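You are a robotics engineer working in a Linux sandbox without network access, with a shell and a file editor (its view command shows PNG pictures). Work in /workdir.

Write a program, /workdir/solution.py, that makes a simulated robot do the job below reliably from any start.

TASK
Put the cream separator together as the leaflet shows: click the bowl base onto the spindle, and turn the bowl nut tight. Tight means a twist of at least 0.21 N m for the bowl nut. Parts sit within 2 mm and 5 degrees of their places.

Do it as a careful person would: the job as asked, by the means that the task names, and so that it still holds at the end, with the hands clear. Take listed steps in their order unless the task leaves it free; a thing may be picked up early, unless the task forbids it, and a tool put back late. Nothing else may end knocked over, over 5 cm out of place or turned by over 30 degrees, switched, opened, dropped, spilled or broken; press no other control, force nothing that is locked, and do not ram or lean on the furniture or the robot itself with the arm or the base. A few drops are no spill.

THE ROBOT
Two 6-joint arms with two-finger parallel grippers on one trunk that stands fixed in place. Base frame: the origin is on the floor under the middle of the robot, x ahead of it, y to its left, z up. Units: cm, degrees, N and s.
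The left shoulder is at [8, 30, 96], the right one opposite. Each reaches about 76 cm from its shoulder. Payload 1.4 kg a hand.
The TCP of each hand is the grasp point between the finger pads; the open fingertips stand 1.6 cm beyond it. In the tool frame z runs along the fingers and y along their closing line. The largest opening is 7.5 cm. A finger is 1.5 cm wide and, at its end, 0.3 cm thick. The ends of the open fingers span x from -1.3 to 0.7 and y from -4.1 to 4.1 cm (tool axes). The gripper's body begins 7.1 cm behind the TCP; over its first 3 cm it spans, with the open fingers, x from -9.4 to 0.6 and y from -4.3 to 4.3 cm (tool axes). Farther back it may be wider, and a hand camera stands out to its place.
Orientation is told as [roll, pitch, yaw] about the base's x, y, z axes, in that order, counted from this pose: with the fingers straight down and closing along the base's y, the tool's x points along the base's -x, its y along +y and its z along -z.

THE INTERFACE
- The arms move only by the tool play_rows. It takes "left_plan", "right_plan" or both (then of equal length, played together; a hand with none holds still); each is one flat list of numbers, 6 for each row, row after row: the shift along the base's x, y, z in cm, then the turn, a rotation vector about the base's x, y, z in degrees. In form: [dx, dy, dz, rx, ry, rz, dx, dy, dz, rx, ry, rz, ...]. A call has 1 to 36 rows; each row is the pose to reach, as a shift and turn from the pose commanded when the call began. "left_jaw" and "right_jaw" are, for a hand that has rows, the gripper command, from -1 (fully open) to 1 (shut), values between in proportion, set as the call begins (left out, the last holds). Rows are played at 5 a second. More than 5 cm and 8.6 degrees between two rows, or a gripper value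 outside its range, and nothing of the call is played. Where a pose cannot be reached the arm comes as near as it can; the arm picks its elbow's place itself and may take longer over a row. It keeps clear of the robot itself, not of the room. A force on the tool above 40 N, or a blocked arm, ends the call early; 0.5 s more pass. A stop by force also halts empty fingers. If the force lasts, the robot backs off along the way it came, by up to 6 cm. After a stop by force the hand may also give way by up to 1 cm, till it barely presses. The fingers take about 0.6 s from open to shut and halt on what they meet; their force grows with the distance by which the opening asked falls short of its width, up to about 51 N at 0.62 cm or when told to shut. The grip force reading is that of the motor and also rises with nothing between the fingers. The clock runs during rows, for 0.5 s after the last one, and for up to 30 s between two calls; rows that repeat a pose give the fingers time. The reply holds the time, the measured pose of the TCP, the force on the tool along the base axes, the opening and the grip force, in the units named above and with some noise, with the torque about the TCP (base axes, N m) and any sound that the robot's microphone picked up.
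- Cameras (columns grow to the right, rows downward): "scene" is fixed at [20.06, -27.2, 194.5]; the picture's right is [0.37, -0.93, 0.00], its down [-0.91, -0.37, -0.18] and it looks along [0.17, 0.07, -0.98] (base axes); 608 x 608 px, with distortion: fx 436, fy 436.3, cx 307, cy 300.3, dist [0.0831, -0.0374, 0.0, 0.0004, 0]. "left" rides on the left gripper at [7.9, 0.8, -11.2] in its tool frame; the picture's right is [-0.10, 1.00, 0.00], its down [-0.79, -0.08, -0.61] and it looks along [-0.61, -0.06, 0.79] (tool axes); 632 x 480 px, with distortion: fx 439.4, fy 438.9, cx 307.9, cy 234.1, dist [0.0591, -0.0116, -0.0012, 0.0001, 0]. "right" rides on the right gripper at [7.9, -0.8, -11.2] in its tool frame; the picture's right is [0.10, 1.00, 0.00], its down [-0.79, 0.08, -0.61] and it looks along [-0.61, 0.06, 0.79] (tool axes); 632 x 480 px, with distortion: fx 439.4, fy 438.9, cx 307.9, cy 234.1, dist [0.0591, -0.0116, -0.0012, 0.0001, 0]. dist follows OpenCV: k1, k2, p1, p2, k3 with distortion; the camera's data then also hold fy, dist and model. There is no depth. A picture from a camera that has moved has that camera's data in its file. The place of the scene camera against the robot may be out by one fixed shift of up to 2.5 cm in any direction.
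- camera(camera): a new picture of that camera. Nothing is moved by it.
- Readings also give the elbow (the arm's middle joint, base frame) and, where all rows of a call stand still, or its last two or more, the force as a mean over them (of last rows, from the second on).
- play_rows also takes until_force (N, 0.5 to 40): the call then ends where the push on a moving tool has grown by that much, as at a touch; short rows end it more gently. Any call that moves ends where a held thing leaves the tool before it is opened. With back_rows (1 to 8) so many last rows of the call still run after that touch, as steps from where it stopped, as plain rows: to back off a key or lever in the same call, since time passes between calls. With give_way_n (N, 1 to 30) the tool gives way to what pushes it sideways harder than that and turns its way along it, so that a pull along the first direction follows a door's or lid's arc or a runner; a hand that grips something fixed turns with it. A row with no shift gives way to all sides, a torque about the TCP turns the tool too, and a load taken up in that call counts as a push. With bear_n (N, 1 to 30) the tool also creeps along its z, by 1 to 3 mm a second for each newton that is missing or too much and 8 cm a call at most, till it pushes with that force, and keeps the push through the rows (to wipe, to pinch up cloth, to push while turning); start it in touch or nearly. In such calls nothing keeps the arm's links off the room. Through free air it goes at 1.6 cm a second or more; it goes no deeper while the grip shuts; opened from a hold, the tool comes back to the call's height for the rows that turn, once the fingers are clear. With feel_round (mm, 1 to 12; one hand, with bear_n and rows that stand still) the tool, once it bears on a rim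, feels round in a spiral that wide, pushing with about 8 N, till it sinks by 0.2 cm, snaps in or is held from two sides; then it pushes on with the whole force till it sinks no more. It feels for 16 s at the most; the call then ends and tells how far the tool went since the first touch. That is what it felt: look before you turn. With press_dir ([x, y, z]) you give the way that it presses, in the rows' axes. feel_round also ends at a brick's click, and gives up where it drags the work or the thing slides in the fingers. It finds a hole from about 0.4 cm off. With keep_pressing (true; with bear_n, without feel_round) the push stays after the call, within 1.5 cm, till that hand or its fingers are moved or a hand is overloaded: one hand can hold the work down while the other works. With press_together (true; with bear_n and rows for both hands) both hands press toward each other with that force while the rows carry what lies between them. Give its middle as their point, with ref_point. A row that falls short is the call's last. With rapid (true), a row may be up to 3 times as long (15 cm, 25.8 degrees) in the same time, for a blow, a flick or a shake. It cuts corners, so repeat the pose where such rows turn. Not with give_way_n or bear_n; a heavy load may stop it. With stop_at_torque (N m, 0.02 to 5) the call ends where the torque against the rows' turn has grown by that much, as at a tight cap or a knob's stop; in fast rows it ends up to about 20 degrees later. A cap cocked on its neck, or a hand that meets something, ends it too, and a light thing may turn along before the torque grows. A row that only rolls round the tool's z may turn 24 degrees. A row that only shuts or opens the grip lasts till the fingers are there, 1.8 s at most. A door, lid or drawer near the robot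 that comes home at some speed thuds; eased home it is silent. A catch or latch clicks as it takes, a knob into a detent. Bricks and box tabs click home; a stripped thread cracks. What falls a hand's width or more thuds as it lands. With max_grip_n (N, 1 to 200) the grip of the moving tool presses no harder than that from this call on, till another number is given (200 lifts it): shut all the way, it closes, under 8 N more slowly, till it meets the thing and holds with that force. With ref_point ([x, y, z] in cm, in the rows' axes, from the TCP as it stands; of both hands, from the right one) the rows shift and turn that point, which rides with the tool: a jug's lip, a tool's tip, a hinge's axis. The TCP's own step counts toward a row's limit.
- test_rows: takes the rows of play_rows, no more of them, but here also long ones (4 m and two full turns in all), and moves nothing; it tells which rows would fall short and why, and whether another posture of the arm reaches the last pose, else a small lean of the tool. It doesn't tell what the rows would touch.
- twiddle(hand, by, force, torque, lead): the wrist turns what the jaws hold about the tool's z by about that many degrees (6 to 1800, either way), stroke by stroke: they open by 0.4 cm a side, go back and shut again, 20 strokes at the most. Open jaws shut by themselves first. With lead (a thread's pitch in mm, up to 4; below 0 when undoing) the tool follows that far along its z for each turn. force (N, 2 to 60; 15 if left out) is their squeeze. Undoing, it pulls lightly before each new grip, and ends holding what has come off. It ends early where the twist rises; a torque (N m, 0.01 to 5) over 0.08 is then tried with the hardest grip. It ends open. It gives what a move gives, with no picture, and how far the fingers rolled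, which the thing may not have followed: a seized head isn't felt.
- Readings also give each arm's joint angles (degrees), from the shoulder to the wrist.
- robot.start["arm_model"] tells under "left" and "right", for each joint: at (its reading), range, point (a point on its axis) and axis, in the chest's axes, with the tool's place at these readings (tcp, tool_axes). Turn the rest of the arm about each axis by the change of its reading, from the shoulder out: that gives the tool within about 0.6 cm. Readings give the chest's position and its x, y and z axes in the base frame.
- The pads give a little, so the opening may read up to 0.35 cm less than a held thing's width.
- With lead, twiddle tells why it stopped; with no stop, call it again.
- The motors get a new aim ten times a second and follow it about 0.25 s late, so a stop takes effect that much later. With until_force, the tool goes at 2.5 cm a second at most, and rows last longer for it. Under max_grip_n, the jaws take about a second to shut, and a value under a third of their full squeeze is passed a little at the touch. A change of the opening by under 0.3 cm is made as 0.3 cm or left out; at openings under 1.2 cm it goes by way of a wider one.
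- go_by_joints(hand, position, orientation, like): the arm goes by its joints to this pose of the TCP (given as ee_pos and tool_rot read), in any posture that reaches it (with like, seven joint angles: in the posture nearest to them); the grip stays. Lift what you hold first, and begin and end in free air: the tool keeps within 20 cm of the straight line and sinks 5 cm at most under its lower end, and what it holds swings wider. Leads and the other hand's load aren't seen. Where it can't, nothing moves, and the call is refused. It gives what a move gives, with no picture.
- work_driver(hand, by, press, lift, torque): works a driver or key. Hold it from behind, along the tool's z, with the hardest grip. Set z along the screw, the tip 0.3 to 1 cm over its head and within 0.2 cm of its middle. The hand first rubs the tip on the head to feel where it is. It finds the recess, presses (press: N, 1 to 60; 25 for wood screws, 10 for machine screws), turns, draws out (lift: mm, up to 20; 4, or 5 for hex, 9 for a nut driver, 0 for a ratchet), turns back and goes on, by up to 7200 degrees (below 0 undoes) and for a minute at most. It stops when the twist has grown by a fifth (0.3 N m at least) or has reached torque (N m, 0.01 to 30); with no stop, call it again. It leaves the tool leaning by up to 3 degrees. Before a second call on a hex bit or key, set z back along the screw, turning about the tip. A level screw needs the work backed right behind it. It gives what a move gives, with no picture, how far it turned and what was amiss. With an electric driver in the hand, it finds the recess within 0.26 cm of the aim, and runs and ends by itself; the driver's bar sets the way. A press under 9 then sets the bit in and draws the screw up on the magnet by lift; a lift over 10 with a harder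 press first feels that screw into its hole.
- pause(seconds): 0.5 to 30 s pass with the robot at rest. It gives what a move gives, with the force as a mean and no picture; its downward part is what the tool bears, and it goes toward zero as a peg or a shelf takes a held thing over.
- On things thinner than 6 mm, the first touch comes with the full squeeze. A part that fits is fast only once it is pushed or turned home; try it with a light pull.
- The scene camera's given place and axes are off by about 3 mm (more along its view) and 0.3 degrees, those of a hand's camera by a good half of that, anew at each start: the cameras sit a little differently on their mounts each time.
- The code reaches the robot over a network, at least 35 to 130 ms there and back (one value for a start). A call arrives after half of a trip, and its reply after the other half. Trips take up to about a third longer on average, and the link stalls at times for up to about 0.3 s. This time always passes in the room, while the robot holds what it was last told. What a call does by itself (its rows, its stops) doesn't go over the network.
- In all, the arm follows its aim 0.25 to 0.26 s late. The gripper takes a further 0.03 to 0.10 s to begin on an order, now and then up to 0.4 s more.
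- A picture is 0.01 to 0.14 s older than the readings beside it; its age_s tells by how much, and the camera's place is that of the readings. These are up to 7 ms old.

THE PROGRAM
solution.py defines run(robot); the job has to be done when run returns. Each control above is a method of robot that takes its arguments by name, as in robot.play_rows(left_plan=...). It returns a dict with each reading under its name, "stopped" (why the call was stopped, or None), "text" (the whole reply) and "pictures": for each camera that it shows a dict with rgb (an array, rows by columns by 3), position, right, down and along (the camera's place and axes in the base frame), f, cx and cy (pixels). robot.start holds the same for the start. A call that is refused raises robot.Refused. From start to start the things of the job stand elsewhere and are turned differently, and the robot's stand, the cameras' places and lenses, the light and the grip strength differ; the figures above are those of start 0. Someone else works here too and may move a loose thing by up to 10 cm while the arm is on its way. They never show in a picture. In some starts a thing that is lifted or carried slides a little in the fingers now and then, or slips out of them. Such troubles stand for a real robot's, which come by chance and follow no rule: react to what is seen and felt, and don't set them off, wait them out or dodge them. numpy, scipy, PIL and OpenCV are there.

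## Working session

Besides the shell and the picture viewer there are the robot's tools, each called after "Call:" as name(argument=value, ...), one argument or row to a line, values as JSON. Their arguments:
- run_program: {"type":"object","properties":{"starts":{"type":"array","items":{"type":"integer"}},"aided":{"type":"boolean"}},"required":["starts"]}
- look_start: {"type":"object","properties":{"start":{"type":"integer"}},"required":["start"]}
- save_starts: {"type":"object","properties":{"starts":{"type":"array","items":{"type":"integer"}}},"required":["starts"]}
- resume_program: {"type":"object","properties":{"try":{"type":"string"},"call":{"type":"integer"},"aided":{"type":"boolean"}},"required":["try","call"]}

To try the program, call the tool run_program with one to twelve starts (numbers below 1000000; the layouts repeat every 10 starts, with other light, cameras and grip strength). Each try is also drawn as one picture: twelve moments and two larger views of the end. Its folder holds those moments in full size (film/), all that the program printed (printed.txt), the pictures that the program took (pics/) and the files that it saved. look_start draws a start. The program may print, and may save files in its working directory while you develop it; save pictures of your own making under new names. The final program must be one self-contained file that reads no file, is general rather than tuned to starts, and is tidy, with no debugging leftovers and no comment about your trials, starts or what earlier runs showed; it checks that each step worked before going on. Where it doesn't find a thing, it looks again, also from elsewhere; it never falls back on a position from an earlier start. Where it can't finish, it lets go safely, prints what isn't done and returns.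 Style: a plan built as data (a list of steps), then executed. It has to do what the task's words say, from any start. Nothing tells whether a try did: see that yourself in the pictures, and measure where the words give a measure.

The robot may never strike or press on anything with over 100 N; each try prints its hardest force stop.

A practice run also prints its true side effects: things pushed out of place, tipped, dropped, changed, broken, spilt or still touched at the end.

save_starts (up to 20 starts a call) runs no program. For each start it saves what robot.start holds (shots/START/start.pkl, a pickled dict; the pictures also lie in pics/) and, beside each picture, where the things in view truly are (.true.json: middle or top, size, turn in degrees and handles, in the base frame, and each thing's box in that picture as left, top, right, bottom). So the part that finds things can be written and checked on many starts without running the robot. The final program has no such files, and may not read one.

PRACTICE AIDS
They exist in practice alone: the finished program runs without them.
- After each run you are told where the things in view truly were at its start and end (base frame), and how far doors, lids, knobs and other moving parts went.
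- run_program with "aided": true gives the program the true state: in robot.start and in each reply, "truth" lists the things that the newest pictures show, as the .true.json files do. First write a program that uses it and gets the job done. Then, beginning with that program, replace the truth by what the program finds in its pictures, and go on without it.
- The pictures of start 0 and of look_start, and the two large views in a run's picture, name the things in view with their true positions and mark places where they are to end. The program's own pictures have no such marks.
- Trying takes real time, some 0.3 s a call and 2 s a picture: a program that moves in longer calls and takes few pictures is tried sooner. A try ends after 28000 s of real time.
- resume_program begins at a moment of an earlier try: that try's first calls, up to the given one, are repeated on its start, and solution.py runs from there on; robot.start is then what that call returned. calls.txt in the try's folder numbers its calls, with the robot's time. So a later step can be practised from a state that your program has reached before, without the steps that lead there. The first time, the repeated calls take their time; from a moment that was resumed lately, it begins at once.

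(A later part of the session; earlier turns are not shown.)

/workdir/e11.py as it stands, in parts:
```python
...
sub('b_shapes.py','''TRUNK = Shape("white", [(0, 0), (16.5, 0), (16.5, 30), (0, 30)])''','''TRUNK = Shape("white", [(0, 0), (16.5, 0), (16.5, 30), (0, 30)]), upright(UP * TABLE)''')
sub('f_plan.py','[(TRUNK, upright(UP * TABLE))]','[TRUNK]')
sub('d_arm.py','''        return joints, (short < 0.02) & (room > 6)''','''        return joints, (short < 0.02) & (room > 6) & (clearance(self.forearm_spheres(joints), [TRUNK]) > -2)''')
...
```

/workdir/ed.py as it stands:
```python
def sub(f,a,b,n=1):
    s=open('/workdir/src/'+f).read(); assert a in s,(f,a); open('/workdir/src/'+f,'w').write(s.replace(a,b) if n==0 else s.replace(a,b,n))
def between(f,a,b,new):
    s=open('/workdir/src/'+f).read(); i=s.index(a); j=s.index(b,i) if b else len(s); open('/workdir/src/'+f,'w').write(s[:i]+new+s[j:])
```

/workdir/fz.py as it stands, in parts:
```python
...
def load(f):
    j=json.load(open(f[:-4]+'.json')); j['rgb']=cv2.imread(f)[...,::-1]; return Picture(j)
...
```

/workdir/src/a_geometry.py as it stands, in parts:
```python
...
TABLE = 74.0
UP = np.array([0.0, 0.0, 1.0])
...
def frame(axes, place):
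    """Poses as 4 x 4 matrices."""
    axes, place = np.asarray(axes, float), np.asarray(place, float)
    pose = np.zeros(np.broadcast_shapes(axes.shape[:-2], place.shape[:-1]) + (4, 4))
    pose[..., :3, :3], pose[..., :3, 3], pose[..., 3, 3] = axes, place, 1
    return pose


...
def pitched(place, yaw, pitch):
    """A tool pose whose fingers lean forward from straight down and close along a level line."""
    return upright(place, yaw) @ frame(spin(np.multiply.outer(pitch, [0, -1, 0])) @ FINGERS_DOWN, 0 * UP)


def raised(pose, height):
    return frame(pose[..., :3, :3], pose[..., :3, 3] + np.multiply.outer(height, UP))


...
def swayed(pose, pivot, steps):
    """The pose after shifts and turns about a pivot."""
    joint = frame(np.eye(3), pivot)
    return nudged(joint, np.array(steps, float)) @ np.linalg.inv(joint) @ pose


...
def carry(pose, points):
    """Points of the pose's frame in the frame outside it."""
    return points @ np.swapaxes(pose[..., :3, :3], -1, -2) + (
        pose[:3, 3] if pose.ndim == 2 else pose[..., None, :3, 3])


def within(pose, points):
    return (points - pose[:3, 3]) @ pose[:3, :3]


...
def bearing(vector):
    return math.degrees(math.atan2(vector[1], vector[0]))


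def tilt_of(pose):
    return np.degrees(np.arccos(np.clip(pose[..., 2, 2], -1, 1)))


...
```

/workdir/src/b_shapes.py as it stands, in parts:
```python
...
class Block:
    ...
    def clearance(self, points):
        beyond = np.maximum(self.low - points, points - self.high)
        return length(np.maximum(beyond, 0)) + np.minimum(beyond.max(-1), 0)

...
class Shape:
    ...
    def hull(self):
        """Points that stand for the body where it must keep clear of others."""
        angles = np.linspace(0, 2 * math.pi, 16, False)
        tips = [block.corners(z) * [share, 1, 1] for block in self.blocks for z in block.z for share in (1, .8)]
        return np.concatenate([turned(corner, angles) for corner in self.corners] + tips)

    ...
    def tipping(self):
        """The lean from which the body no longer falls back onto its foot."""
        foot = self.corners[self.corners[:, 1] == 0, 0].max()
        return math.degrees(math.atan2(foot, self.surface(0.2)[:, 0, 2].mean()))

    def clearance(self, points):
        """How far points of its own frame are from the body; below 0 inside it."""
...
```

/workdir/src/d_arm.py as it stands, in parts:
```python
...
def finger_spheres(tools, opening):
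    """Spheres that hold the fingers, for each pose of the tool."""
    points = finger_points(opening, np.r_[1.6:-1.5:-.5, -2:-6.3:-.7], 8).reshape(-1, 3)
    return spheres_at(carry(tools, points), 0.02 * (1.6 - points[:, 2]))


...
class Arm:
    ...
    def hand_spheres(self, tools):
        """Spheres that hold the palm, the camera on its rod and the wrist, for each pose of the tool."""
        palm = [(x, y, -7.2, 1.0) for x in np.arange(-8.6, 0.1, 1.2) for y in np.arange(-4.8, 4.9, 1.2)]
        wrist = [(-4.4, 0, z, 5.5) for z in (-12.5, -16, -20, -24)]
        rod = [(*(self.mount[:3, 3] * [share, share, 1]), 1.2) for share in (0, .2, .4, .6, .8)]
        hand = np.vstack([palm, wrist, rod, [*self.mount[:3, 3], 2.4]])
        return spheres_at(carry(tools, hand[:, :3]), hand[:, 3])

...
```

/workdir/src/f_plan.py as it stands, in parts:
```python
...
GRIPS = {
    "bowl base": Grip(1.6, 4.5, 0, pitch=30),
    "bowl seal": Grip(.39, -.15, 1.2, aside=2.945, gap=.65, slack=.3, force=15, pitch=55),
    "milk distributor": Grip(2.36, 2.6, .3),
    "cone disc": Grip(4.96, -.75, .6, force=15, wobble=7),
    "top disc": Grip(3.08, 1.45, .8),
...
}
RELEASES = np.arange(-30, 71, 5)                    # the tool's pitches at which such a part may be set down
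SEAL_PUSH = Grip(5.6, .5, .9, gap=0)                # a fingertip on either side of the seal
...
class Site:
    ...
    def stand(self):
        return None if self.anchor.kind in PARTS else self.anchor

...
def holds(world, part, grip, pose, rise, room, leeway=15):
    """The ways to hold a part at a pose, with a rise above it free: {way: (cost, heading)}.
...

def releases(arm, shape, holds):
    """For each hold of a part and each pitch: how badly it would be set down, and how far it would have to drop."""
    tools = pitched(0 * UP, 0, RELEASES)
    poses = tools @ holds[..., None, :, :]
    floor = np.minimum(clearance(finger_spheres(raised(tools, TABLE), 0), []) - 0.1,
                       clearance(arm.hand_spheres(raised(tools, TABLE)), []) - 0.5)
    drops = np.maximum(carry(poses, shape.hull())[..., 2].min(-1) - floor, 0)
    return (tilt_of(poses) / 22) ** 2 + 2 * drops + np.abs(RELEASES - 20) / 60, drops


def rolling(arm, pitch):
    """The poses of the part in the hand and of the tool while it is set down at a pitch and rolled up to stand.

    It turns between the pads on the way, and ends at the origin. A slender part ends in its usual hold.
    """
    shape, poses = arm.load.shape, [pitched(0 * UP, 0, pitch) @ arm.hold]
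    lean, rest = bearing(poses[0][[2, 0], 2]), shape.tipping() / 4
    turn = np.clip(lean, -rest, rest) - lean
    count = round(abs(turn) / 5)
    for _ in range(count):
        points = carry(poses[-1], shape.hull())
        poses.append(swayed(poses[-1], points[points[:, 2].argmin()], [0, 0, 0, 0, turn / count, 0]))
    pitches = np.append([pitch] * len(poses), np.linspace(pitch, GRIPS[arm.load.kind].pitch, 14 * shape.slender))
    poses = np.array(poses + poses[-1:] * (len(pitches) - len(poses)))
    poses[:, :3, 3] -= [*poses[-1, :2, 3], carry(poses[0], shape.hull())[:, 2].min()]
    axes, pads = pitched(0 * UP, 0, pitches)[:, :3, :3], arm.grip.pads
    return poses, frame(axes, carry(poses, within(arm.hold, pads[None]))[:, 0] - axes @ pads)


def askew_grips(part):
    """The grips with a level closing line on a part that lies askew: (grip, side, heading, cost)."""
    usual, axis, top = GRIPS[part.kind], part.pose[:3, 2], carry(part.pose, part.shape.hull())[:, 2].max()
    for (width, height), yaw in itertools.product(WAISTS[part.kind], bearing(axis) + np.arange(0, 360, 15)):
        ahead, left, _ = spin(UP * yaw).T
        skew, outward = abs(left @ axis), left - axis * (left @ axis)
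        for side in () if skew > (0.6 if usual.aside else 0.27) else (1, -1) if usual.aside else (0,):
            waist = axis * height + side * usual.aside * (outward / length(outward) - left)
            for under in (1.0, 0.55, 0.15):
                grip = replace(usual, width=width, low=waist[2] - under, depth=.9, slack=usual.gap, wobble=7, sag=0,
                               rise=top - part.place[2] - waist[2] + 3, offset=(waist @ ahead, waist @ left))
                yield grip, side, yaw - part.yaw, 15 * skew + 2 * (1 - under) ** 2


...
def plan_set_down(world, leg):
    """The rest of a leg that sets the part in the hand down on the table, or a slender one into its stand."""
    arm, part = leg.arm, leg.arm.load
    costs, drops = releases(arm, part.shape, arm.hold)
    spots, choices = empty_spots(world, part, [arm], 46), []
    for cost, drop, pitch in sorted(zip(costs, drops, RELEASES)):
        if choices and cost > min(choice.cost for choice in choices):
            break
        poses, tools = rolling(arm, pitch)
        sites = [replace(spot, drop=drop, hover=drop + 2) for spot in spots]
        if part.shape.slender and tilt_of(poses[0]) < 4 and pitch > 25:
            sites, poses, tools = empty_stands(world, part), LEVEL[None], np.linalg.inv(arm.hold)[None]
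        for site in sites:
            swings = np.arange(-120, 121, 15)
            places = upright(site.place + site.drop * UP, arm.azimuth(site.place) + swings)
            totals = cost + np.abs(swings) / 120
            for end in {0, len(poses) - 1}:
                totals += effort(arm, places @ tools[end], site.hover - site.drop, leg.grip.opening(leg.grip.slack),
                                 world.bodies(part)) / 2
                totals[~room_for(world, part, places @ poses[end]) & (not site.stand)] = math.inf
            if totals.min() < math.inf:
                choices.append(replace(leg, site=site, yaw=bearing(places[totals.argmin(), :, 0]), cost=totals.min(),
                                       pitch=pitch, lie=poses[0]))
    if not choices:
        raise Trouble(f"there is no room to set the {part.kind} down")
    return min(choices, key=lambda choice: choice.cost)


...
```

```bash
cd /workdir; cat src/e_world.py; sed -n 1,140p src/b_shapes.py
```

```text
# ---------------------------------------------------------------- what is known of the table

WORK_AREA = ((20, -85), (86, 47))
STANDING = np.diag(np.square([.4, .4, .01, .05, .05, 5]))       # the doubt of a part's pose on its level
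SITTING = np.diag(np.square([.15, .15, .4, 4, 4, 4]))           # and just after it was let go
JOLT = np.array([.2, .2, .2, .3, .3, .3])                       # and that of a tool whose joints' play has shifted


class Thing:
    """A part or a stand: where the belief has it, and whether it stands there."""
    lie = LEVEL                     # its pose, counted from its place and yaw
    tint = 0.0                      # the share of it that showed its colour on its seat
    handled = False

    def __init__(self, belief, kind):
        self.belief, self.kind, self.shape = belief, kind, SHAPES[kind]
        self.cells = belief.add(np.zeros(4), np.zeros((4, 4)))
        self.standing, self.fitted, self.seen, self.stand = False, False, False, None
        self.miss = np.zeros(6)     # its shift and turn from its seat, as last measured
        self.failures = []          # the arm and the pitch of each grip that has failed on it

    @property
    def place(self):
        return self.belief.mean[self.cells[:3]]

    @property
    def yaw(self):
        return self.belief.mean[self.cells[3]]

    @property
    def pose(self):
        return upright(self.place, self.yaw) @ self.lie

    @property
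    def askew(self):
        return self.lie is not LEVEL

    def put(self, place, yaw, spread, like=None, lie=LEVEL):
        self.belief.set(self.cells, np.append(place, yaw), spread, like and like.cells)
        self.standing, self.lie = True, lie

    def lay(self, pose):
        self.put(pose[:3, 3], 0, [.25, .25, .1, 2], lie=frame(pose[:3, :3], 0 * UP))


class SceneCamera:
    def __init__(self, robot, belief):
        self.robot, self.belief = robot, belief
        self.given = Picture(robot.start["pictures"]["scene"]).pose
        self.cells = belief.add(np.zeros(6), np.diag(np.square([1.3, 1.3, 1.3, .25, .25, .25])))

    def camera_pose(self):
        return nudged(self.given, self.belief.mean[self.cells])

    def camera_rates(self):
        turns = np.radians(np.cross(self.camera_pose()[:3, 3], np.eye(3)))
        return np.block([[np.eye(3), np.zeros((3, 3))], [turns, np.eye(3)]])

    def snap(self):
        picture = Picture(self.robot.camera(camera="scene")["pictures"]["scene"])
        picture.pose = self.camera_pose()
        return picture


class World:
    """The things on the table, and the cameras that tell where they are."""

    def __init__(self, robot):
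        self.belief = Belief()
        self.arms = [Arm(robot, side, self.belief) for side in HANDS]
        self.scene = SceneCamera(robot, self.belief)
        self.things = []
        self.overview = None    # the scene picture from before anything was moved
        self.front = None       # the least x at which parts stood

    @property
    def drive(self):
        return next(thing for thing in self.things if thing.kind == "drive unit")

    def add(self, kind):
        self.things.append(Thing(self.belief, kind))
        return self.things[-1]

    def standing(self, kind=None):
        return [thing for thing in self.things if thing.standing and kind in (None, thing.kind)]

    def bodies(self, *but):
        """The shapes and poses of everything that stands or is held."""
        held = [(arm.load.shape, arm.pose() @ arm.hold) for arm in self.arms if arm.load and arm.load not in but]
        return held + [(thing.shape, thing.pose) for thing in self.standing() if thing not in but]

    def rates(self, camera, camera_rates, thing, pivot):
        """How each cell of the belief shifts and turns a thing, about a pivot, before a camera."""
        rates = np.zeros((6, len(self.belief.mean)))
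        rates[[0, 1, 2, 5], thing.cells] = 1
        shifts, turns = camera_rates[:, :3], camera_rates[:, 3:]
        rates[:, camera.cells] = -np.c_[shifts + np.radians(np.cross(turns, pivot)), turns].T
        return rates

    def outlines(self, picture, things):
        outlines = {}
        for thing in things:
            middle = within(picture.pose, thing.place + UP * thing.shape.height / 2)
            if middle[2] > 3 and (np.abs(middle[:2]) < 0.8 * middle[2] + thing.shape.span).all():
                outlines[thing] = picture.outline(thing.shape, thing.pose, self.bodies(thing))
        return {thing: outline for thing, outline in outlines.items() if len(outline) > 20}

    def line_up(self, picture, camera, things):
        """Moves the belief to where the things roughly show, by the largest group of matches that agree."""
        belief, camera_rates, sightings = self.belief, camera.camera_rates(), []
        for thing in things:
            middle = thing.place + UP * thing.shape.height / 2
            slopes = (picture.project(middle + 0.01 * np.eye(3)) - picture.project(middle)).T * 100
            rates = slopes @ self.rates(camera, camera_rates, thing, middle)[:3]
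            doubt = math.sqrt(np.trace(rates @ belief.cov @ rates.T))
            if doubt > 2.5 and thing.shape.radius:
                shifts, scores = picture.match([(thing.shape, thing.pose)], min(2.5 * doubt + 4, 110), self.bodies(thing))
                if scores.max() > SURE:
                    sightings.append((scores.max(), rates, shifts[scores.argmax()], 1.5 * picture.shrink_at(middle)))
        sightings.sort(key=lambda sighting: -sighting[0])
        groups = [(0, 0)]
        for seed in range(min(len(sightings), 5)):
            change, cov, worth = np.zeros(len(belief.mean)), belief.cov, 0
            for score, rates, shift, noise in [sightings[seed], *sightings[:seed], *sightings[seed + 1:]]:
                firmness = np.linalg.inv(rates @ cov @ rates.T + noise ** 2 * np.eye(2))
                miss = shift - rates @ change
                if miss @ firmness @ miss < 14:
                    gain = cov @ rates.T @ firmness
                    change, cov, worth = change + gain @ miss, cov - gain @ rates @ cov, worth + score
            groups.append((worth, change))
        belief.mean = belief.mean + max(groups, key=lambda group: group[0])[1]

    def study(self, picture, camera, trust=1.0, rough=True):
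        """Updates the belief by a picture.

        Returns, for each thing in view, the share of its outline on edges, and the share of all outlines.
        """
        belief, prior = self.belief, self.belief.mean.copy()
        picture.pose = camera.camera_pose()
        outlines = self.outlines(picture, self.standing())
        if rough:
            self.line_up(picture, camera, sorted(outlines, key=lambda thing: -len(outlines[thing]))[:10])
        for reach in (6, 4, 3, 2, 2):
            picture.pose, camera_rates = camera.camera_pose(), camera.camera_rates()
            if reach in (6, 3):
                outlines = self.outlines(picture, self.standing())
            info, draw, shares = np.zeros(belief.cov.shape), np.zeros(len(prior)), {}
            for thing, outline in outlines.items():
                own_info, own_draw, shares[thing] = picture.pull(placed(outline, thing.pose), reach, thing.place)
                if reach > 2 or shares[thing] > 0.3:
                    rates = self.rates(camera, camera_rates, thing, thing.place)
                    info, draw = info + trust * rates.T @ own_info @ rates, draw + trust * rates.T @ own_draw
            cov = np.linalg.solve(np.eye(len(prior)) + belief.cov @ info, belief.cov)
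            belief.mean = prior + cov @ (draw + info @ (belief.mean - prior))
        belief.cov = (cov + cov.T) / 2
        return shares, np.average(list(shares.values()), weights=[len(o) for o in outlines.values()]) if shares else 0

    def look(self, arm):
        """Takes and studies a hand's picture. Returns it with the shares of the things' outlines that it bears out."""
        belief = self.belief
        for thing in self.standing():
            belief.blur(thing.cells, [.004, .004, .002, .02])
        picture = arm.snap()
        before = arm.pose()  # DEV
        prior = belief.copy()
        shares, fit = self.study(picture, arm)
        if fit < 0.55 and shares:
            first, (belief.mean, belief.cov) = belief.copy(), map(np.copy, prior)
            belief.blur(arm.cells[42:48], JOLT)
            other_shares, other_fit = self.study(picture, arm)
            log("  again", fit, other_fit)  # DEV
            if other_fit > fit + 0.08:
                shares, fit = other_shares, other_fit
            else:
                belief.mean, belief.cov = first
        if fit < 0.36:
            log("  picture not matched", dev_shares(shares))  # DEV
            (belief.mean, belief.cov), shares = prior, dict.fromkeys(shares, 0)
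        picture.pose = arm.camera_pose()
        for thing in shares:
            if shares[thing] < 0.55 and thing.shape.radius and not thing.fitted and thing.kind not in ("drive unit", "peg"):
                self.follow(picture, thing, shares)
            thing.seen |= shares[thing] > 0.45
        dev_picture(self, picture); log("  look", arm.side, "jump", step_between(before, arm.pose()), dev_shares(shares))  # DEV
        return picture, shares

    def square_drive(self, pictures):
        """Tells the drive unit's yaw: roughly by its crank in the scene picture, then by its foot in the others."""
        drive, self.overview.pose = self.drive, self.scene.camera_pose()
        yaws = facing(self.overview, drive.shape, upright(drive.place)) + np.linspace(-8, 8, 65)
        sharp = sum(sharpness(picture, drive.shape.blocks[0], drive.place, yaws, self.bodies()) for picture in pictures)
        self.belief.set(drive.cells[3:], yaws[sharp.argmax()] if sharp.any() else yaws.mean(), 0.1)
        log("  drive yaw", yaws.mean(), drive.yaw)  # DEV

    def jog(self, stand):
        """Allows for a stand having been pushed a little, along with those on its board and what waits on them."""
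        group = [thing for thing in self.standing() if (thing.stand or thing).kind == stand.kind]
        middle = np.mean([thing.place for thing in group], 0)
        ways = np.zeros((len(self.belief.mean), 3))
        for thing in group:
            x, y, _ = np.radians(thing.place - middle)
            ways[thing.cells] = np.array([[1, 0, -y], [0, 1, x], [0, 0, 0], [0, 0, 1]]) * [.15, .15, .8]
        self.belief.cov += ways @ ways.T

    def follow(self, picture, thing, shares):
        """Looks for a loose thing that shows badly: close to where it was, and for a part then farther round."""
        others = self.bodies(thing)
        if len(picture.outline(thing.shape, thing.pose, others)) < 80:
            return
        pose, share = picture.measure(thing.shape, thing.pose, others, thing.place, SITTING if thing.askew else STANDING)
        if thing.askew and share > max(0.45, shares[thing] + 0.1):
            log("  nudged askew", thing.kind, step_between(thing.pose, pose), shares[thing], share)  # DEV
            thing.lay(pose)
            shares[thing] = share
        elif share > max(0.55, shares[thing] + 0.15):
            step = step_between(thing.pose, pose)
            log("  nudged", thing.kind, step, shares[thing], share)  # DEV
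            for moved in filter(None, (thing, thing.stand)):
                self.belief.mean[moved.cells] += [*step[:2], 0, step[5] * (moved is thing and thing.kind in PARTS)]
                self.belief.blur(moved.cells, [.15, .15, .01, 1.5])
            shares[thing] = share
        elif share < 0.4 and thing.kind in PARTS:
            self.spot(picture, thing, thing.place, shares)

    def taken(self, part, shares):
        """The kinds and places of the other parts, but for those that the shares cast doubt on."""
        return [(other.kind, other.place) for other in self.standing()
                if other is not part and other.kind in PARTS and shares.get(other, 1) > 0.35]

    def newcomers(self, picture, part):
        """The places, clear of the separator, where a new scene picture shows something like a part."""
        for thing in self.standing():
            if thing.fitted:
                picture.cover(carry(thing.pose, thing.shape.hull()), 3)
        picture.layers.clear()
        low, high = np.array(WORK_AREA) + [[0], [8]]
        return [place for _, place in novelties(self.overview, picture, part.shape)
                if (low < place[:2]).all() and (place[:2] < high).all()]

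    def spot(self, picture, part, centre, shares):
        """Searches a hand's picture for a part round a place, and enters it where it shows well."""
        fits = [(None, 0)]
        for level in levels_of(part.kind):
            hits = search(picture, part.kind, level, centre[:2] - 13, centre[:2] + 13)
            for _, place in open_hits(part.shape.radius, hits, self.taken(part, shares))[:2]:
                guess = upright(place, facing(picture, part.shape, upright(place)))
                others = self.bodies(part, part.stand) + group_at(part.kind, place)[1:]
                if len(picture.outline(part.shape, guess, others)) > 50:
                    fits.append(picture.measure(part.shape, guess, others, place, STANDING))
        pose, share = max(fits, key=lambda fit: fit[1])
        log("  spot", part.kind, part.place, pose is not None and pose[:3, 3], share)  # DEV
        if share > 0.58 or share > 0.42 and not part.handled and length(pose[:3, 3] - part.place) < 1:
            self.enter(picture, part, pose[:3, 3], 0.4)
            shares[part] = share

    def spot_askew(self, pictures, part, place):
        """Searches the hands' pictures for a part that lies anyhow near a place, and enters it where it shows well."""
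        shape, others, fits = part.shape, self.bodies(part), []
        skin = shape.surface(shape.radius / 5)[:, 0]
        for guess in attitudes(pictures, shape, place)[:14]:
            guess = guess @ upright(0 * UP, facing(pictures[0], shape, guess))
            pose, share = measure_jointly(pictures, shape, guess, others)
            gaps = clearance(spheres_at(carry(pose, skin), 0.0)[:, None], others)
            tint = np.mean([picture.tint(shape, pose, others) for picture in pictures])
            log("   askew", round(share, 2), "tint", tint, "gap", gaps.min(), (gaps < 0.05).mean(), shape.middle(pose), tilt_of(pose), bearing(pose[:, 2]))  # DEV
            if -0.5 < gaps.min() < 1 and (gaps < 0.05).mean() < 0.5:
                fits.append((pose, share * min(1, 0.6 + tint)))
        pose, share = max(fits, key=lambda fit: fit[1], default=(None, 0))
        log("  spot askew", part.kind, place, share, pose is not None and (shape.middle(pose), tilt_of(pose), bearing(pose[:, 2])), (DEV.get("truth") or {}).get(part.kind))  # DEV
        if share > 0.5:
            part.stand, part.seen = None, True
            part.lay(pose)
            if tilt_of(pose) < 6 and pose[2, 3] < TABLE + 0.3:
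                part.put(np.append(pose[:2, 3], TABLE), bearing(pose[:, 0]), [.25, .25, .03, 2])

    def enter(self, picture, part, place, spread):
        """Takes a part, and the stand that it waits on, into the belief where a picture shows it."""
        part.put(place, facing(picture, part.shape, upright(place)), [spread, spread, .03, 4])
        kind, height = STANDS.get(part.kind, (None, 0))
        if kind and place[2] > TABLE + height / 2:
            foot = place - UP * height
            known = [stand for stand in self.standing(kind) if length(stand.place - foot) < 3]
            part.stand = known[0] if known else part.stand or self.add(kind)
            yaw = 0 if SHAPES[kind].radius else facing(picture, SHAPES[kind], upright(foot))
            part.stand.put(foot, yaw, [.06, .06, .03, 4], part)
        else:
            part.stand = None

    def lift_for(self, part, pose):
        """How far a part at a pose has to rise to be well above all that lies under or within it."""
        middle, lowest = part.shape.middle(pose), carry(pose, part.shape.hull())[:, 2].min()
        return max(other.place[2] + other.shape.height + 1 - lowest if length((other.place - middle)[:2])
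                   < max(part.shape.radius, other.shape.radius) else 0 for other in self.standing() if other is not part)
# ---------------------------------------------------------------- the parts' shapes

@dataclass
class Block:
    """A box on a turned body, by its extents in the body's frame. Only a sharp one's edges are looked for."""
    x: tuple
    y: tuple
    z: tuple
    colour: str
    sharp: bool = True

    def __post_init__(self):
        self.low, self.high = np.array([self.x, self.y, self.z], float).T

    def corners(self, height):
        return np.array([[self.x[i], self.y[j], height] for i, j in ((0, 0), (1, 0), (1, 1), (0, 1))])

    def edges(self):
        """The ends of each edge and the direction that it is seen from."""
        foot, top = map(self.corners, self.z)
        for i in range(4 if self.sharp else 0):
            yield top[i - 1], top[i], UP
            side = np.cross(foot[i] - foot[i - 1], UP)
            yield foot[i - 1], foot[i], side / length(side)

    def clearance(self, points):
        beyond = np.maximum(self.low - points, points - self.high)
        return length(np.maximum(beyond, 0)) + np.minimum(beyond.max(-1), 0)

    def hides(self, points, eye):
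        way = eye - points + 1e-9
        ends = np.array([(self.low - points) / way, (self.high - points) / way])
        return np.maximum(ends.min(0).max(-1), 1e-4) < np.minimum(ends.max(0).min(-1), 1)


class Shape:
    """A turned body. Its section is a list of corners (radius, height), counter-clockwise."""

    def __init__(self, colour, section, blocks=()):
        self.colour, self.blocks = colour, blocks
        self.corners = np.array(section, float).reshape(-1, 2)
        self.sides = np.roll(self.corners, -1, 0) - self.corners
        self.normals = self.sides[:, ::-1] * [1, -1] / length(self.sides)[:, None]
        self.radius, self.height = self.corners.max(0, initial=0)
        self.height = max([self.height] + [block.z[1] for block in blocks])
        self.span = max([self.radius] + [length(block.corners(0)).max() for block in blocks])
        self.ring = len(self.corners) == 4      # and so the same either way up
        self.slender = self.height > 6 * self.radius

    def hides(self, points, eye):
        """Which points the body hides from the eye; all in its own frame."""
        hidden = np.zeros(len(points), bool)
        middle, way = UP * self.height / 2, eye - points
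        share = np.clip(((middle - points) * way).sum(1) / (way * way).sum(1), 0, 1)
        near = length(points + share[:, None] * way - middle) < math.hypot(self.span, self.height / 2)
        if near.any():
            hidden[near] = self._crosses(points[near], way[near])
            for block in self.blocks:
                hidden[near] |= block.hides(points[near], eye)
        return hidden

    def _crosses(self, points, way):
        (r, z), (dr, dz) = self.corners.T, self.sides.T
        flat = np.abs(dz) < 1e-3
        slope = dr / np.where(flat, 1, dz)
        pp, pw, ww = ((a[:, :2] * b[:, :2]).sum(1)[:, None] for a, b in ((points, points), (points, way), (way, way)))
        height, climb = points[:, 2:], way[:, 2:] + 1e-9
        r0, r1 = r + slope * (height - z), slope * climb
        a, b, c = ww - r1 * r1 + 1e-9, pw - r0 * r1, pp - r0 * r0
        root = np.sqrt(np.maximum(b * b - a * c, 0))
        hit = np.zeros(a.shape, bool)
        for t in ((-b - root) / a, (-b + root) / a):
            rise = height + t * climb - z
            hit |= ~flat & (root > 0) & (t > 1e-4) & (t < 1) & (rise * (rise - dz) < 0)
        t = (z - height) / climb
        out = np.sqrt(np.maximum(pp + 2 * t * pw + t * t * ww, 0)) - r
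        return (hit | flat & (t > 1e-4) & (t < 1) & (out * (out - dr) < 0)).any(1)

    def outline(self, eye, gap, section=True, blocks=True):
        """Points a gap apart on the edges that the eye sees: place, tangent and the way out of the body."""
        rows = [np.zeros((0, 3, 3))]
        reach, toward = math.hypot(*eye[:2]) + 1e-6, math.atan2(eye[1], eye[0])
        for i, ((r, z), side, normal) in enumerate(zip(self.corners, self.sides, self.normals) if section else ()):
            if r > 0:
                angles = toward + np.linspace(0, 2 * math.pi, int(np.clip(2 * math.pi * r / gap, 10, 160)), False)
                out = normal + self.normals[i - 1]
                round_about = turned([1, 0], angles + math.pi / 2)
                rows.append(np.stack([turned([r, z], angles), round_about, turned(out / length(out), angles)], 1))
            count = int(length(side) / gap)
            grazing = (r - normal[1] * (eye[2] - z) / max(normal[0], 1e-6)) / reach
            if normal[0] > 0.1 and abs(grazing) < 0.98 and count:
                places = [r, z] + np.outer((np.arange(count) + 0.5) / count, side)
                for angle in toward + np.array([1, -1]) * math.acos(grazing):
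                    angles = np.full(count, angle)
                    rows.append(np.stack([turned(v, angles) for v in (places, side / length(side), normal)], 1))
        for block in self.blocks if blocks else ():
            for start, end, out in block.edges():
                count = int(length(end - start) / gap)
                places = start + np.outer((np.arange(count) + 0.5) / max(count, 1), end - start)
                rows.append(np.stack(np.broadcast_arrays(places, (end - start) / length(end - start), out), 1))
        rows = np.concatenate(rows)
        return rows[~self.hides(rows[:, 0] + 0.04 * rows[:, 2], eye)]

    def surface(self, gap):
        """Points a gap apart all over the turned body, and their normals."""
        rows = [np.zeros((0, 2, 3))]
        for corner, side, normal in zip(self.corners, self.sides, self.normals):
            rings = math.ceil(length(side) / gap)
            for ring in range(rings):
                place = corner + side * (ring + 0.5) / rings
                count = round(2 * math.pi * place[0] * length(side) / rings / gap ** 2)
                angles = 2.4 * len(rows) + np.linspace(0, 2 * math.pi, count, False)
                rows.append(np.stack([turned(place, angles), turned(normal, angles)], 1))
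        return np.concatenate(rows)

    def hull(self):
        """Points that stand for the body where it must keep clear of others."""
        angles = np.linspace(0, 2 * math.pi, 16, False)
        tips = [block.corners(z) * [share, 1, 1] for block in self.blocks for z in block.z for share in (1, .8)]
        return np.concatenate([turned(corner, angles) for corner in self.corners] + tips)

    def middle(self, pose):
        return carry(pose, UP * self.height / 2)

    def tipping(self):
        """The lean from which the body no longer falls back onto its foot."""
        foot = self.corners[self.corners[:, 1] == 0, 0].max()
        return math.degrees(math.atan2(foot, self.surface(0.2)[:, 0, 2].mean()))

    def clearance(self, points):
        """How far points of its own frame are from the body; below 0 inside it."""
        gaps = np.full(points.shape[:-1], np.inf)
        if len(self.corners):
            offsets = np.stack([length(points[..., :2]), points[..., 2]], -1)[..., None, :] - self.corners
            share = np.clip((offsets * self.sides).sum(-1) / (self.sides ** 2).sum(-1), 0, 1)
            gaps = length(offsets - share[..., None] * self.sides).min(-1)
            level = offsets[..., 1] / (self.sides[:, 1] + 1e-9)
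            crossings = ((level >= 0) & (level < 1) & (offsets[..., 0] < level * self.sides[:, 0])).sum(-1)
            gaps = np.where(crossings % 2, -gaps, gaps)
        for block in self.blocks:
```

```bash
cd /workdir; cat devlib.py devrun.py devpre.py 2>/dev/null | head -150; cat build.py; ls runs | tail -8; ls runs/032_start95 runs/032_start100 | head -60
```

```text
import numpy as np, cv2, pickle, json, math
from scipy.spatial.transform import Rotation as Rot
R0=np.diag([-1.,1,-1])
def rpy2R(rpy): return Rot.from_euler('xyz',rpy,degrees=True).as_matrix()@R0
class Dev:
    def __init__(s,robot):
        s.r=robot; s.last=robot.start; s.log=[]
    def pose(s,h): return np.array(s.last[h+'_ee_pos']), rpy2R(s.last[h+'_tool_rot'])
    def rel(s,h,d,rv=(0,0,0),step=3.0,rstep=7.0,hold=1,**kw):
        d=np.array(d,float); rv=np.array(rv,float)
        n=max(1,math.ceil(np.linalg.norm(d)/step),math.ceil(np.linalg.norm(rv)/rstep))
        rows=[np.r_[d,rv]*(i+1)/n for i in range(n)]+[np.r_[d,rv]]*hold
        s.last=s.r.play_rows(**{h+'_plan':[float(x) for x in np.ravel(rows)]},**kw)
        if s.last['stopped']: print('STOP',s.last['stopped'])
        return s.last
    def go(s,h,p,rpy,**kw):
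        p0,Rc=s.pose(h); R=rpy2R(rpy) if np.ndim(rpy)==1 else rpy
        s.rel(h,np.array(p)-p0,Rot.from_matrix(R@Rc.T).as_rotvec(degrees=True),**kw)
        print(h,'go',np.round(p,1),'->',s.last[h+'_ee_pos'],s.last[h+'_tool_rot'],s.last[h+'_joint angles'],s.last[h+'_ft_force'])
    def snap(s,c,tag=''):
        r=s.r.camera(camera=c); s.log.append((tag,c,r)); return r
    def save(s): pickle.dump(s.log,open('log.pkl','wb'))
from kin import *
CAM={'left':np.array([7.9,.8,-11.2]),'right':np.array([7.9,-.8,-11.2])}
J1={'left':np.array([6,30.]),'right':np.array([6,-30.])}
def az(h,X): return math.degrees(math.atan2(X[1]-J1[h][1],X[0]-J1[h][0]))
def view(h,X,pitch,dist,dyaw=0,roll=0,aim=(0,0,1.5)):
    R=tool(az(h,X)+dyaw,pitch,roll); u=np.array(aim)-CAM[h]; u/=np.linalg.norm(u)
    return np.array(X)-R@(CAM[h]+u*dist),R
class J:
    def __init__(s,robot,h):
        s.r=robot; s.h=h; s.A=Arm(robot.start,h); s.q=s.A.q0.copy(); s.log=[]
    def go(s,q,tag='',hold=0,n=None,**kw):
        p0,R0_=s.A.fk(s.q); p1,R1=s.A.fk(q)
        n=n or max(1,math.ceil(np.abs(q-s.q).max()/4)); rows=[]
        for k in list(range(1,n+1))+[n]*hold:
            p,R=s.A.fk(s.q+(q-s.q)*k/n); rows+=[*(p-p0),*Rot.from_matrix(R@R0_.T).as_rotvec(degrees=True)]
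        r=s.r.play_rows(**{s.h+'_plan':[float(x) for x in rows]},**kw); s.q=np.array(q)
        if r['stopped']: print(tag,r['stopped'])
        s.log.append((tag,s.q.copy(),r)); return r
class DevRobot:
    def __init__(self, robot):
        self.r, self.start, self.Refused = robot, robot.start, robot.Refused
        self.tape = open("tape.pkl", "wb")
    def __getattr__(self, name):
        def call(**kw):
            DEV["calls"] += 1
            r = getattr(self.r, name)(**kw)
            DEV["t"] = r.get("time_s", DEV["t"])
            if r.get("truth"): DEV["truth"] = {t["name"]: t for t in r["truth"]}
            if r.get("stopped"): log("   STOPPED", r["stopped"])
            heard = [l for l in r["text"].splitlines() if any(w in l.lower() for w in ("sound", "heard", "click", "thud", "crack"))]
            if heard: log("   HEARD", heard)
            pickle.dump((DEV["calls"], name, kw, r), self.tape); self.tape.flush()
            return r
        return call
def run(robot):
    resumed = robot.start.get("time_s", 0) > 1
    robot = DEV["robot"] = DevRobot(robot); t = time.time()
    cfg = {}; exec(open("/workdir/cfg.py").read(), globals(), cfg)
    globals().update(cfg.get("SET", {}))
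    try:
        first = 0
        if resumed:
            s = dev_load(*cfg["RESUME"]); job, first = s["job"], s["step"]
            if "resume" in cfg:
                first = cfg["resume"](robot, job, s)
        else:
            job = Job(robot); job.survey()
        if "test" in cfg:
            cfg["test"](job)
        for i in [i for i in cfg.get("STEPS", range(20)) if i >= first]:
            DEV["step"] = i; dev_state(job); job.fit(PLAN[i])
        job.park(*job.world.arms); dev_state(job); print("all done")
    except Exception:
        log(traceback.format_exc()); print(traceback.format_exc()[-200:])
    print("real", round(time.time() - t), "cpu", round(time.process_time()), "calls", DEV["calls"], "pics", DEV["n"])

# ---------------------------------------------------------------- DEV
import pickle, time, os, traceback
np.set_printoptions(precision=2, suppress=True, linewidth=220)
DEV = {"n": 0, "file": None, "pics": True, "t": 0, "calls": 0, "dir": "."}
def log(*a):
    if DEV["file"] is None:
        DEV["file"] = open(DEV["dir"] + "/log.txt", "w")
    print("%d|p%d" % (DEV["calls"], DEV["n"]), *[round(float(x), 2) if isinstance(x, (float, np.floating)) else x for x in a], file=DEV["file"], flush=True)
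def dev_shares(shares):
    return " ".join("%s%d" % (t.kind.split()[0 if "spout" in t.kind or "top" == t.kind[:3] else -1][:4], s * 100) for t, s in shares.items())
def dev_picture(world, picture, extra=()):
    DEV["n"] += 1
    with open(DEV["dir"] + "/poses.pkl", "ab") as f:
        pickle.dump((DEV["calls"], DEV["n"], picture.pose, picture.free[::2, ::2].tobytes() if 0 else None, [(t.kind, t.pose, t.fitted) for t in world.standing()],
                     [(a.side, a.pose(), a.opening, a.load and a.load.kind, a.hold) for a in world.arms]), f)
    if not DEV["pics"]:
        return
    im = cv2.resize(np.ascontiguousarray(picture.rgb[..., ::-1]), None, fx=2, fy=2, interpolation=cv2.INTER_CUBIC)
    def dots(points, colour):
        for x, y in picture.project(points) * 2 + .5:
            cv2.circle(im, (int(x * 8), int(y * 8)), 6, colour, -1, cv2.LINE_AA, 3)
    for thing, outline in world.outlines(picture, world.standing()).items():
        dots(placed(outline, thing.pose)[:, 0], (0, 255, 0))
    held = [(a.load.shape, a.pose() @ a.hold) for a in world.arms if a.load]
    for shape, pose in held + list(extra):
        dots(placed(picture.outline(shape, pose, []), pose)[:, 0], (255, 0, 255))
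    os.makedirs(DEV["dir"] + "/dev", exist_ok=True)
    cv2.imwrite(DEV["dir"] + "/dev/%03d.jpg" % DEV["n"], im, [cv2.IMWRITE_JPEG_QUALITY, 80])
class DevPickler(pickle.Pickler):
    def persistent_id(self, o):
        if o is DEV.get("robot"): return "robot"
        if isinstance(o, type) and globals().get(o.__name__) is o: return "class:" + o.__name__
        if isinstance(o, Shape): return "shape:" + [k for k, v in SHAPES.items() if v is o][0]
class DevUnpickler(pickle.Unpickler):
    def persistent_load(self, p):
        return DEV.get("robot") if p == "robot" else globals()[p[6:]] if p[:6] == "class:" else SHAPES[p[6:]]
def dev_state(job, **more):
    os.makedirs(DEV["dir"] + "/state", exist_ok=True)
    with open(DEV["dir"] + "/state/%04d.pkl" % DEV["calls"], "wb") as f:
        DevPickler(f, 2).dump(dict(job=job, n=DEV["n"], step=DEV.get("step"), **more))
    log("   state", DEV["calls"])
def dev_load(run, call):
    import glob
    s = DevUnpickler(open(glob.glob("/workdir/runs/%s*/state/%04d.pkl" % (run, call))[0], "rb")).load()
    DEV["calls"], DEV["n"], DEV["step"] = call, s["n"], s["step"]
    for a in s["job"].world.arms: a.__dict__.pop("strain", None); a.chain.real = [0, 1, 3, 4, 5, 6]
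    return s
def dev_truth(world, part, pose):
    T = DEV.get("truth") or {}
    out = []
    below = [(t.kind, t.pose) for t in world.standing() if t.fitted and t is not part and t.kind in ("bowl guard", "skim spout", "cream spout", "float chamber", "milk float", "milk tank")]
    for kind, p in [(part.kind, pose)] + below[-6:]:
        e = carry(p, UP * SHAPES[kind].height / 2) - np.append(world.drive.place[:2], 0)
        name = kind.split()[0 if "spout" in kind else -1]
        if kind in T and kind != "cone disc":
            t = T[kind]; c = np.array(t["centre"], float); yaw = float(t["yaw"])
            c[:2] -= {"skim spout": 2.715, "cream spout": 2.065}.get(kind, 0) * np.array([math.cos(math.radians(yaw)), math.sin(math.radians(yaw))])
            out.append("%s est %s true %s t%s%s" % (name, np.round(e, 2), np.round(c, 2), t["tilt"], " yaw %.1f/%.1f" % (bearing(p[:, 0]) - world.drive.yaw, yaw) if "spout" in kind else ""))
        else:
            out.append("%s est %s" % (name, np.round(e, 2)))
    if T: log("   TRUTH", " | ".join(out))
import glob,re,sys
src=''.join(open(f).read() for f in sorted(glob.glob('/workdir/src/*.py'))).rstrip()+'\n'
open('/workdir/main.py','w').write(src+open('/workdir/devpre.py').read())
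if 'dev' in sys.argv: open('/workdir/solution.py','w').write(src+open('/workdir/devpre.py').read()+open('/workdir/devrun.py').read())
if 'final' in sys.argv: open('/workdir/solution.py','w').write(''.join(l for l in src.splitlines(True) if not l.rstrip().endswith('# DEV')))
031_start106
031_start107
031_start108
031_start109
031_start110
031_start111
032_start100
032_start95
runs/032_start100:
calls.txt
dev
film
film.png
log.txt
pics
poses.pkl
printed.txt
solution.py
state
tape.pkl

runs/032_start95:
calls.txt
dev
film
film.png
log.txt
pics
poses.pkl
printed.txt
solution.py
state
tape.pkl
```

```bash
cd /workdir; cat ed.py; cat > e12.py <<'EOF'
from ed import *
between('f_plan.py','def releases(arm, shape, holds):','def askew_grips(part):','''def releases(arm, shape, holds):
    """For each hold of a part and each pitch: how badly it would be set down, and how far it would have to drop."""
    tools = pitched(0 * UP, 0, RELEASES)
    poses = tools @ holds[..., None, :, :]
    floor = np.minimum(clearance(finger_spheres(raised(tools, TABLE), 0), []) - 0.1,
                       clearance(arm.hand_spheres(raised(tools, TABLE)), []) - 0.5)
    drops, leans = np.maximum(carry(poses, shape.hull())[..., 2].min(-1) - floor, 0), tilt_of(poses)
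    costs = (leans / 22) ** 2 + 2 * drops + np.abs(RELEASES - 20) / 60
    return np.where((drops > 0) & (leans > shape.tipping() / 2), math.inf, costs), drops


def rolling(arm, pitch):
    """The poses of the part in the hand and of the tool while it is set down at a pitch and rolled up to stand.

    It turns between the pads on the way, and ends at the origin. It is dragged while it is on its edge, for friction
    to turn it. A slender part ends in its usual hold.
    """
    shape, poses = arm.load.shape, [pitched(0 * UP, 0, pitch) @ arm.hold]
    lean, rest = bearing(poses[0][[2, 0], 2]), shape.tipping() / 3
    turn = np.clip(lean, -rest, rest) - lean
    count = round(abs(turn) / 5)
    for _ in range(count):
        points = carry(poses[-1], shape.hull())
        drag = 0.25 * np.sign(turn) * (tilt_of(poses[-1]) > 65)
        poses.append(swayed(poses[-1], points[points[:, 2].argmin()], [drag, 0, 0, 0, turn / count, 0]))
    pitches = np.linspace(pitch, np.clip(pitch, -15, 35), len(poses))
    if shape.slender:
        pitches = np.append([pitch] * len(poses), np.linspace(pitch, GRIPS[arm.load.kind].pitch, 14))
    poses = np.array(poses + poses[-1:] * (len(pitches) - len(poses)))
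    poses[:, :3, 3] -= [*poses[-1, :2, 3], carry(poses[0], shape.hull())[:, 2].min()]
    axes, pads = pitched(0 * UP, 0, pitches)[:, :3, :3], arm.grip.pads
    return poses, frame(axes, carry(poses, within(arm.hold, pads[None]))[:, 0] - axes @ pads)


''')
sub('f_plan.py','''        if choices and cost > min(choice.cost for choice in choices):
            break''','''        if cost >= min((choice.cost for choice in choices), default=math.inf):
            break''')
sub('f_plan.py','RELEASES = np.arange(-30, 71, 5) ','RELEASES = np.arange(-45, 71, 5) ')
EOF
python3 e12.py; grep -n "def swayed" -A8 src/a_geometry.py; grep -n "def pitched" -A8 src/a_geometry.py;  grep -n "def bearing" -A5 src/a_geometry.py; sed -n 140,227p src/b_shapes.py
```

```text
def sub(f,a,b,n=1):
    s=open('/workdir/src/'+f).read(); assert a in s,(f,a); open('/workdir/src/'+f,'w').write(s.replace(a,b) if n==0 else s.replace(a,b,n))
def between(f,a,b,new):
    s=open('/workdir/src/'+f).read(); i=s.index(a); j=s.index(b,i) if b else len(s); open('/workdir/src/'+f,'w').write(s[:i]+new+s[j:])
63:def swayed(pose, pivot, steps):
64-    """The pose after shifts and turns about a pivot."""
65-    joint = frame(np.eye(3), pivot)
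66-    return nudged(joint, np.array(steps, float)) @ np.linalg.inv(joint) @ pose
67-
68-
69-def step_between(start, end):
70-    turn = end[..., :3, :3] @ np.swapaxes(start[..., :3, :3], -1, -2)
71-    shift = end[..., :3, 3] - start[..., :3, 3]
49:def pitched(place, yaw, pitch):
50-    """A tool pose whose fingers lean forward from straight down and close along a level line."""
51-    return upright(place, yaw) @ frame(spin(np.multiply.outer(pitch, [0, -1, 0])) @ FINGERS_DOWN, 0 * UP)
52-
53-
54-def raised(pose, height):
55-    return frame(pose[..., :3, :3], pose[..., :3, 3] + np.multiply.outer(height, UP))
56-
57-
95:def bearing(vector):
96-    return math.degrees(math.atan2(vector[1], vector[0]))
97-
98-
99-def tilt_of(pose):
100-    return np.degrees(np.arccos(np.clip(pose[..., 2, 2], -1, 1)))
        for block in self.blocks:
            gaps = np.minimum(gaps, block.clearance(points))
        return gaps


def turned(section_points, angles):
    """Points or directions (radius, height) of a section, turned about the axis by angles in radians."""
    r, z = np.moveaxis(np.asarray(section_points, float), -1, 0)
    return np.stack(np.broadcast_arrays(r * np.cos(angles), r * np.sin(angles), z), -1)


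def spheres_at(points, radii):
    """Spheres as x, y, z and radius."""
    return np.concatenate([points, np.broadcast_to(radii, points.shape[:-1])[..., None]], -1)


def clearance(spheres, bodies):
    """How far each set of spheres keeps from the table and the bodies."""
    points, radii = spheres[..., :3], spheres[..., 3]
    gaps = points[..., 2] - TABLE
    for shape, pose in bodies:
        margin = radii + 3 + shape.height * length(pose[:2, 2])
        near = points[..., 2] - pose[2, 3] < shape.height + margin
        near &= np.hypot(points[..., 0] - pose[0, 3], points[..., 1] - pose[1, 3]) < shape.span + margin
        if near.any():
            gaps[near] = np.minimum(gaps[near], shape.clearance(within(pose, points[near])))
    return (gaps - radii).min(-1)


def channel(end, half, colour):
    """A spout's channel: two walls and a floor."""
    walls = [Block((5.3, end), sides, (.6, 1.72), colour) for sides in ((-half, .1 - half), (half - .1, half))]
    return walls + [Block((5.3, end), (-half, half), (.61, .7), colour, False)]


SHAPES = {
    "drive unit": Shape("red", [(0, .78), (4.37, .78), (4.37, 7.02), (5.59, 7.02), (5.59, 7.8), (4.57, 7.8),
                                (4.57, 8.16), (4.3, 8.45), (4.2, 8.45), (4.2, 7.8), (.98, 7.8), (.98, 8.15),
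                                (.47, 8.15), (.47, 9.3), (.3, 9.53), (0, 9.53)],
                        [Block((-5.37, 5.37), (-6.14, 6.14), (0, .76), "red"),
                         Block((4.4, 8.8), (-.8, .8), (1, 6.5), "steel", False),
                         Block((8.8, 14), (-1, 1), (1, 3), "wood", False)]),
    "bowl base": Shape("steel", [(0, 0), (3.18, 0), (3.18, .74), (2.55, .74), (2.55, 1.65), (.8, 1.65), (.8, 9.5),
                                 (.64, 9.72), (0, 9.72)]),
    "bowl seal": Shape("red", [(2.75, 0), (3.14, 0), (3.14, .39), (2.75, .39)]),
    "milk distributor": Shape("brass", [(.85, 0), (2.48, 0), (2.48, .3), (1.5, 1.39), (1.18, 1.39), (1.18, 5.2),
                                        (1.02, 5.4), (.85, 5.4)]),
    "cone disc": Shape("steel", [(2.48, 0), (2.48, .3), (1.55, 1.33), (1.25, 1.33), (1.25, 1.03), (1.55, 1.03)]),
    "top disc": Shape("blue", [(2.48, 0), (2.48, .3), (1.54, 1.25), (1.54, 3), (1.24, 3), (1.24, 1.03),
                               (1.5, 1.03)]),
    "bowl hood": Shape("steel", [(2.77, 0), (3.13, 0), (3.13, 4.18), (1.99, 5.31), (1.99, 7.2), (.85, 7.2),
                                 (.85, 6.8), (1.66, 6.8), (1.66, 5.2), (2.77, 3.9)]),
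    "bowl nut": Shape("brass", [(.83, 0), (1.59, 0), (1.59, 1.24), (.83, 1.24)]),
    "bowl guard": Shape("red", [(4.68, 0), (5.04, 0), (5.04, 5.4), (4.68, 5.4)]),
    "skim spout": Shape("steel", [(4.2, 0), (4.55, 0), (4.55, .47), (5.47, .47), (5.47, 2.43), (5.19, 2.43),
                                  (5.19, .8), (3.85, .8), (2.85, 1.84), (2.49, 1.84), (3.5, .78), (3.5, .47),
                                  (4.2, .47)],
                        channel(10.9, 1.03, "steel")),
    "cream spout": Shape("brass", [(4.75, 0), (5.05, 0), (5.05, .47), (5.47, .47), (5.47, 2.41), (5.2, 2.41),
                                   (5.2, .8), (2.75, .8), (2.55, 1.82), (2.2, 1.82), (2.36, .49), (4.75, .47)],
                         channel(9.6, .72, "brass")),
    "float chamber": Shape("steel", [(0, 0), (5.03, 0), (5.03, .47), (5.5, .47), (5.5, .72), (2.58, 1.39),
                                     (2.58, 1.65), (3.15, 1.65), (3.15, 4.47), (2.9, 4.47), (2.9, 1.95), (0, 1.95)]),
    "milk float": Shape("white", [(0, 0), (2.59, 0), (2.59, .7), (.7, .92), (.7, 2.04), (0, 2.04)]),
    "milk tank": Shape("steel", [(0, 0), (2.75, 0), (2.75, .59), (3.6, .59), (6.9, 3.4), (6.9, 6.54), (6.48, 6.54),
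                                 (6.48, 3.5), (3.4, .94), (1.08, .94), (1.08, 2.48), (.82, 2.48), (.66, 2.28),
                                 (.66, .94), (0, .94)]),
    "tank stopper": Shape("black", [(0, 0), (.58, 0), (.58, 6.53), (1.11, 6.53), (1.11, 7.7), (.9, 7.89), (0, 7.89)]),
    "holder": Shape("wood", [(0, 0), (2.39, 0), (2.39, .67), (1.39, .67), (1.39, 2.93), (.7, 2.93), (.7, .67),
                             (0, .67)]),
    "peg": Shape("wood", [(0, 1.01), (1.49, 1.01), (1.49, 3.03), (1.14, 3.03), (1.14, 3.4), (0, 3.4)],
                 [Block((-4.2, 4.2), (-4.2, 4.2), (0, .9), "wood", False)]),
    "seal stand": Shape("wood", [], [Block((-2.96, 2.96), (-3.76, 3.76), (0, .77), "wood"),
                                     Block((-.68, .68), (-3.78, 3.78), (.77, 1.98), "wood")]),
}

TRUNK = Shape("white", [(0, 0), (16.5, 0), (16.5, 30), (0, 30)]), upright(UP * TABLE)
PARTS = [kind for kind, shape in SHAPES.items() if shape.colour != "wood"]
# What a part waits on, and how high above the table its foot is then.
STANDS = {"bowl seal": ("seal stand", 2.0), "cone disc": ("peg", 2.1), "top disc": ("peg", 2.1),
          "tank stopper": ("holder", .67)}


def levels_of(kind):
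    """The heights at which a loose part's foot can be: on its stand, if it has one, and on the table."""
    return [TABLE + STANDS[kind][1], TABLE] if kind in STANDS else [TABLE]
```

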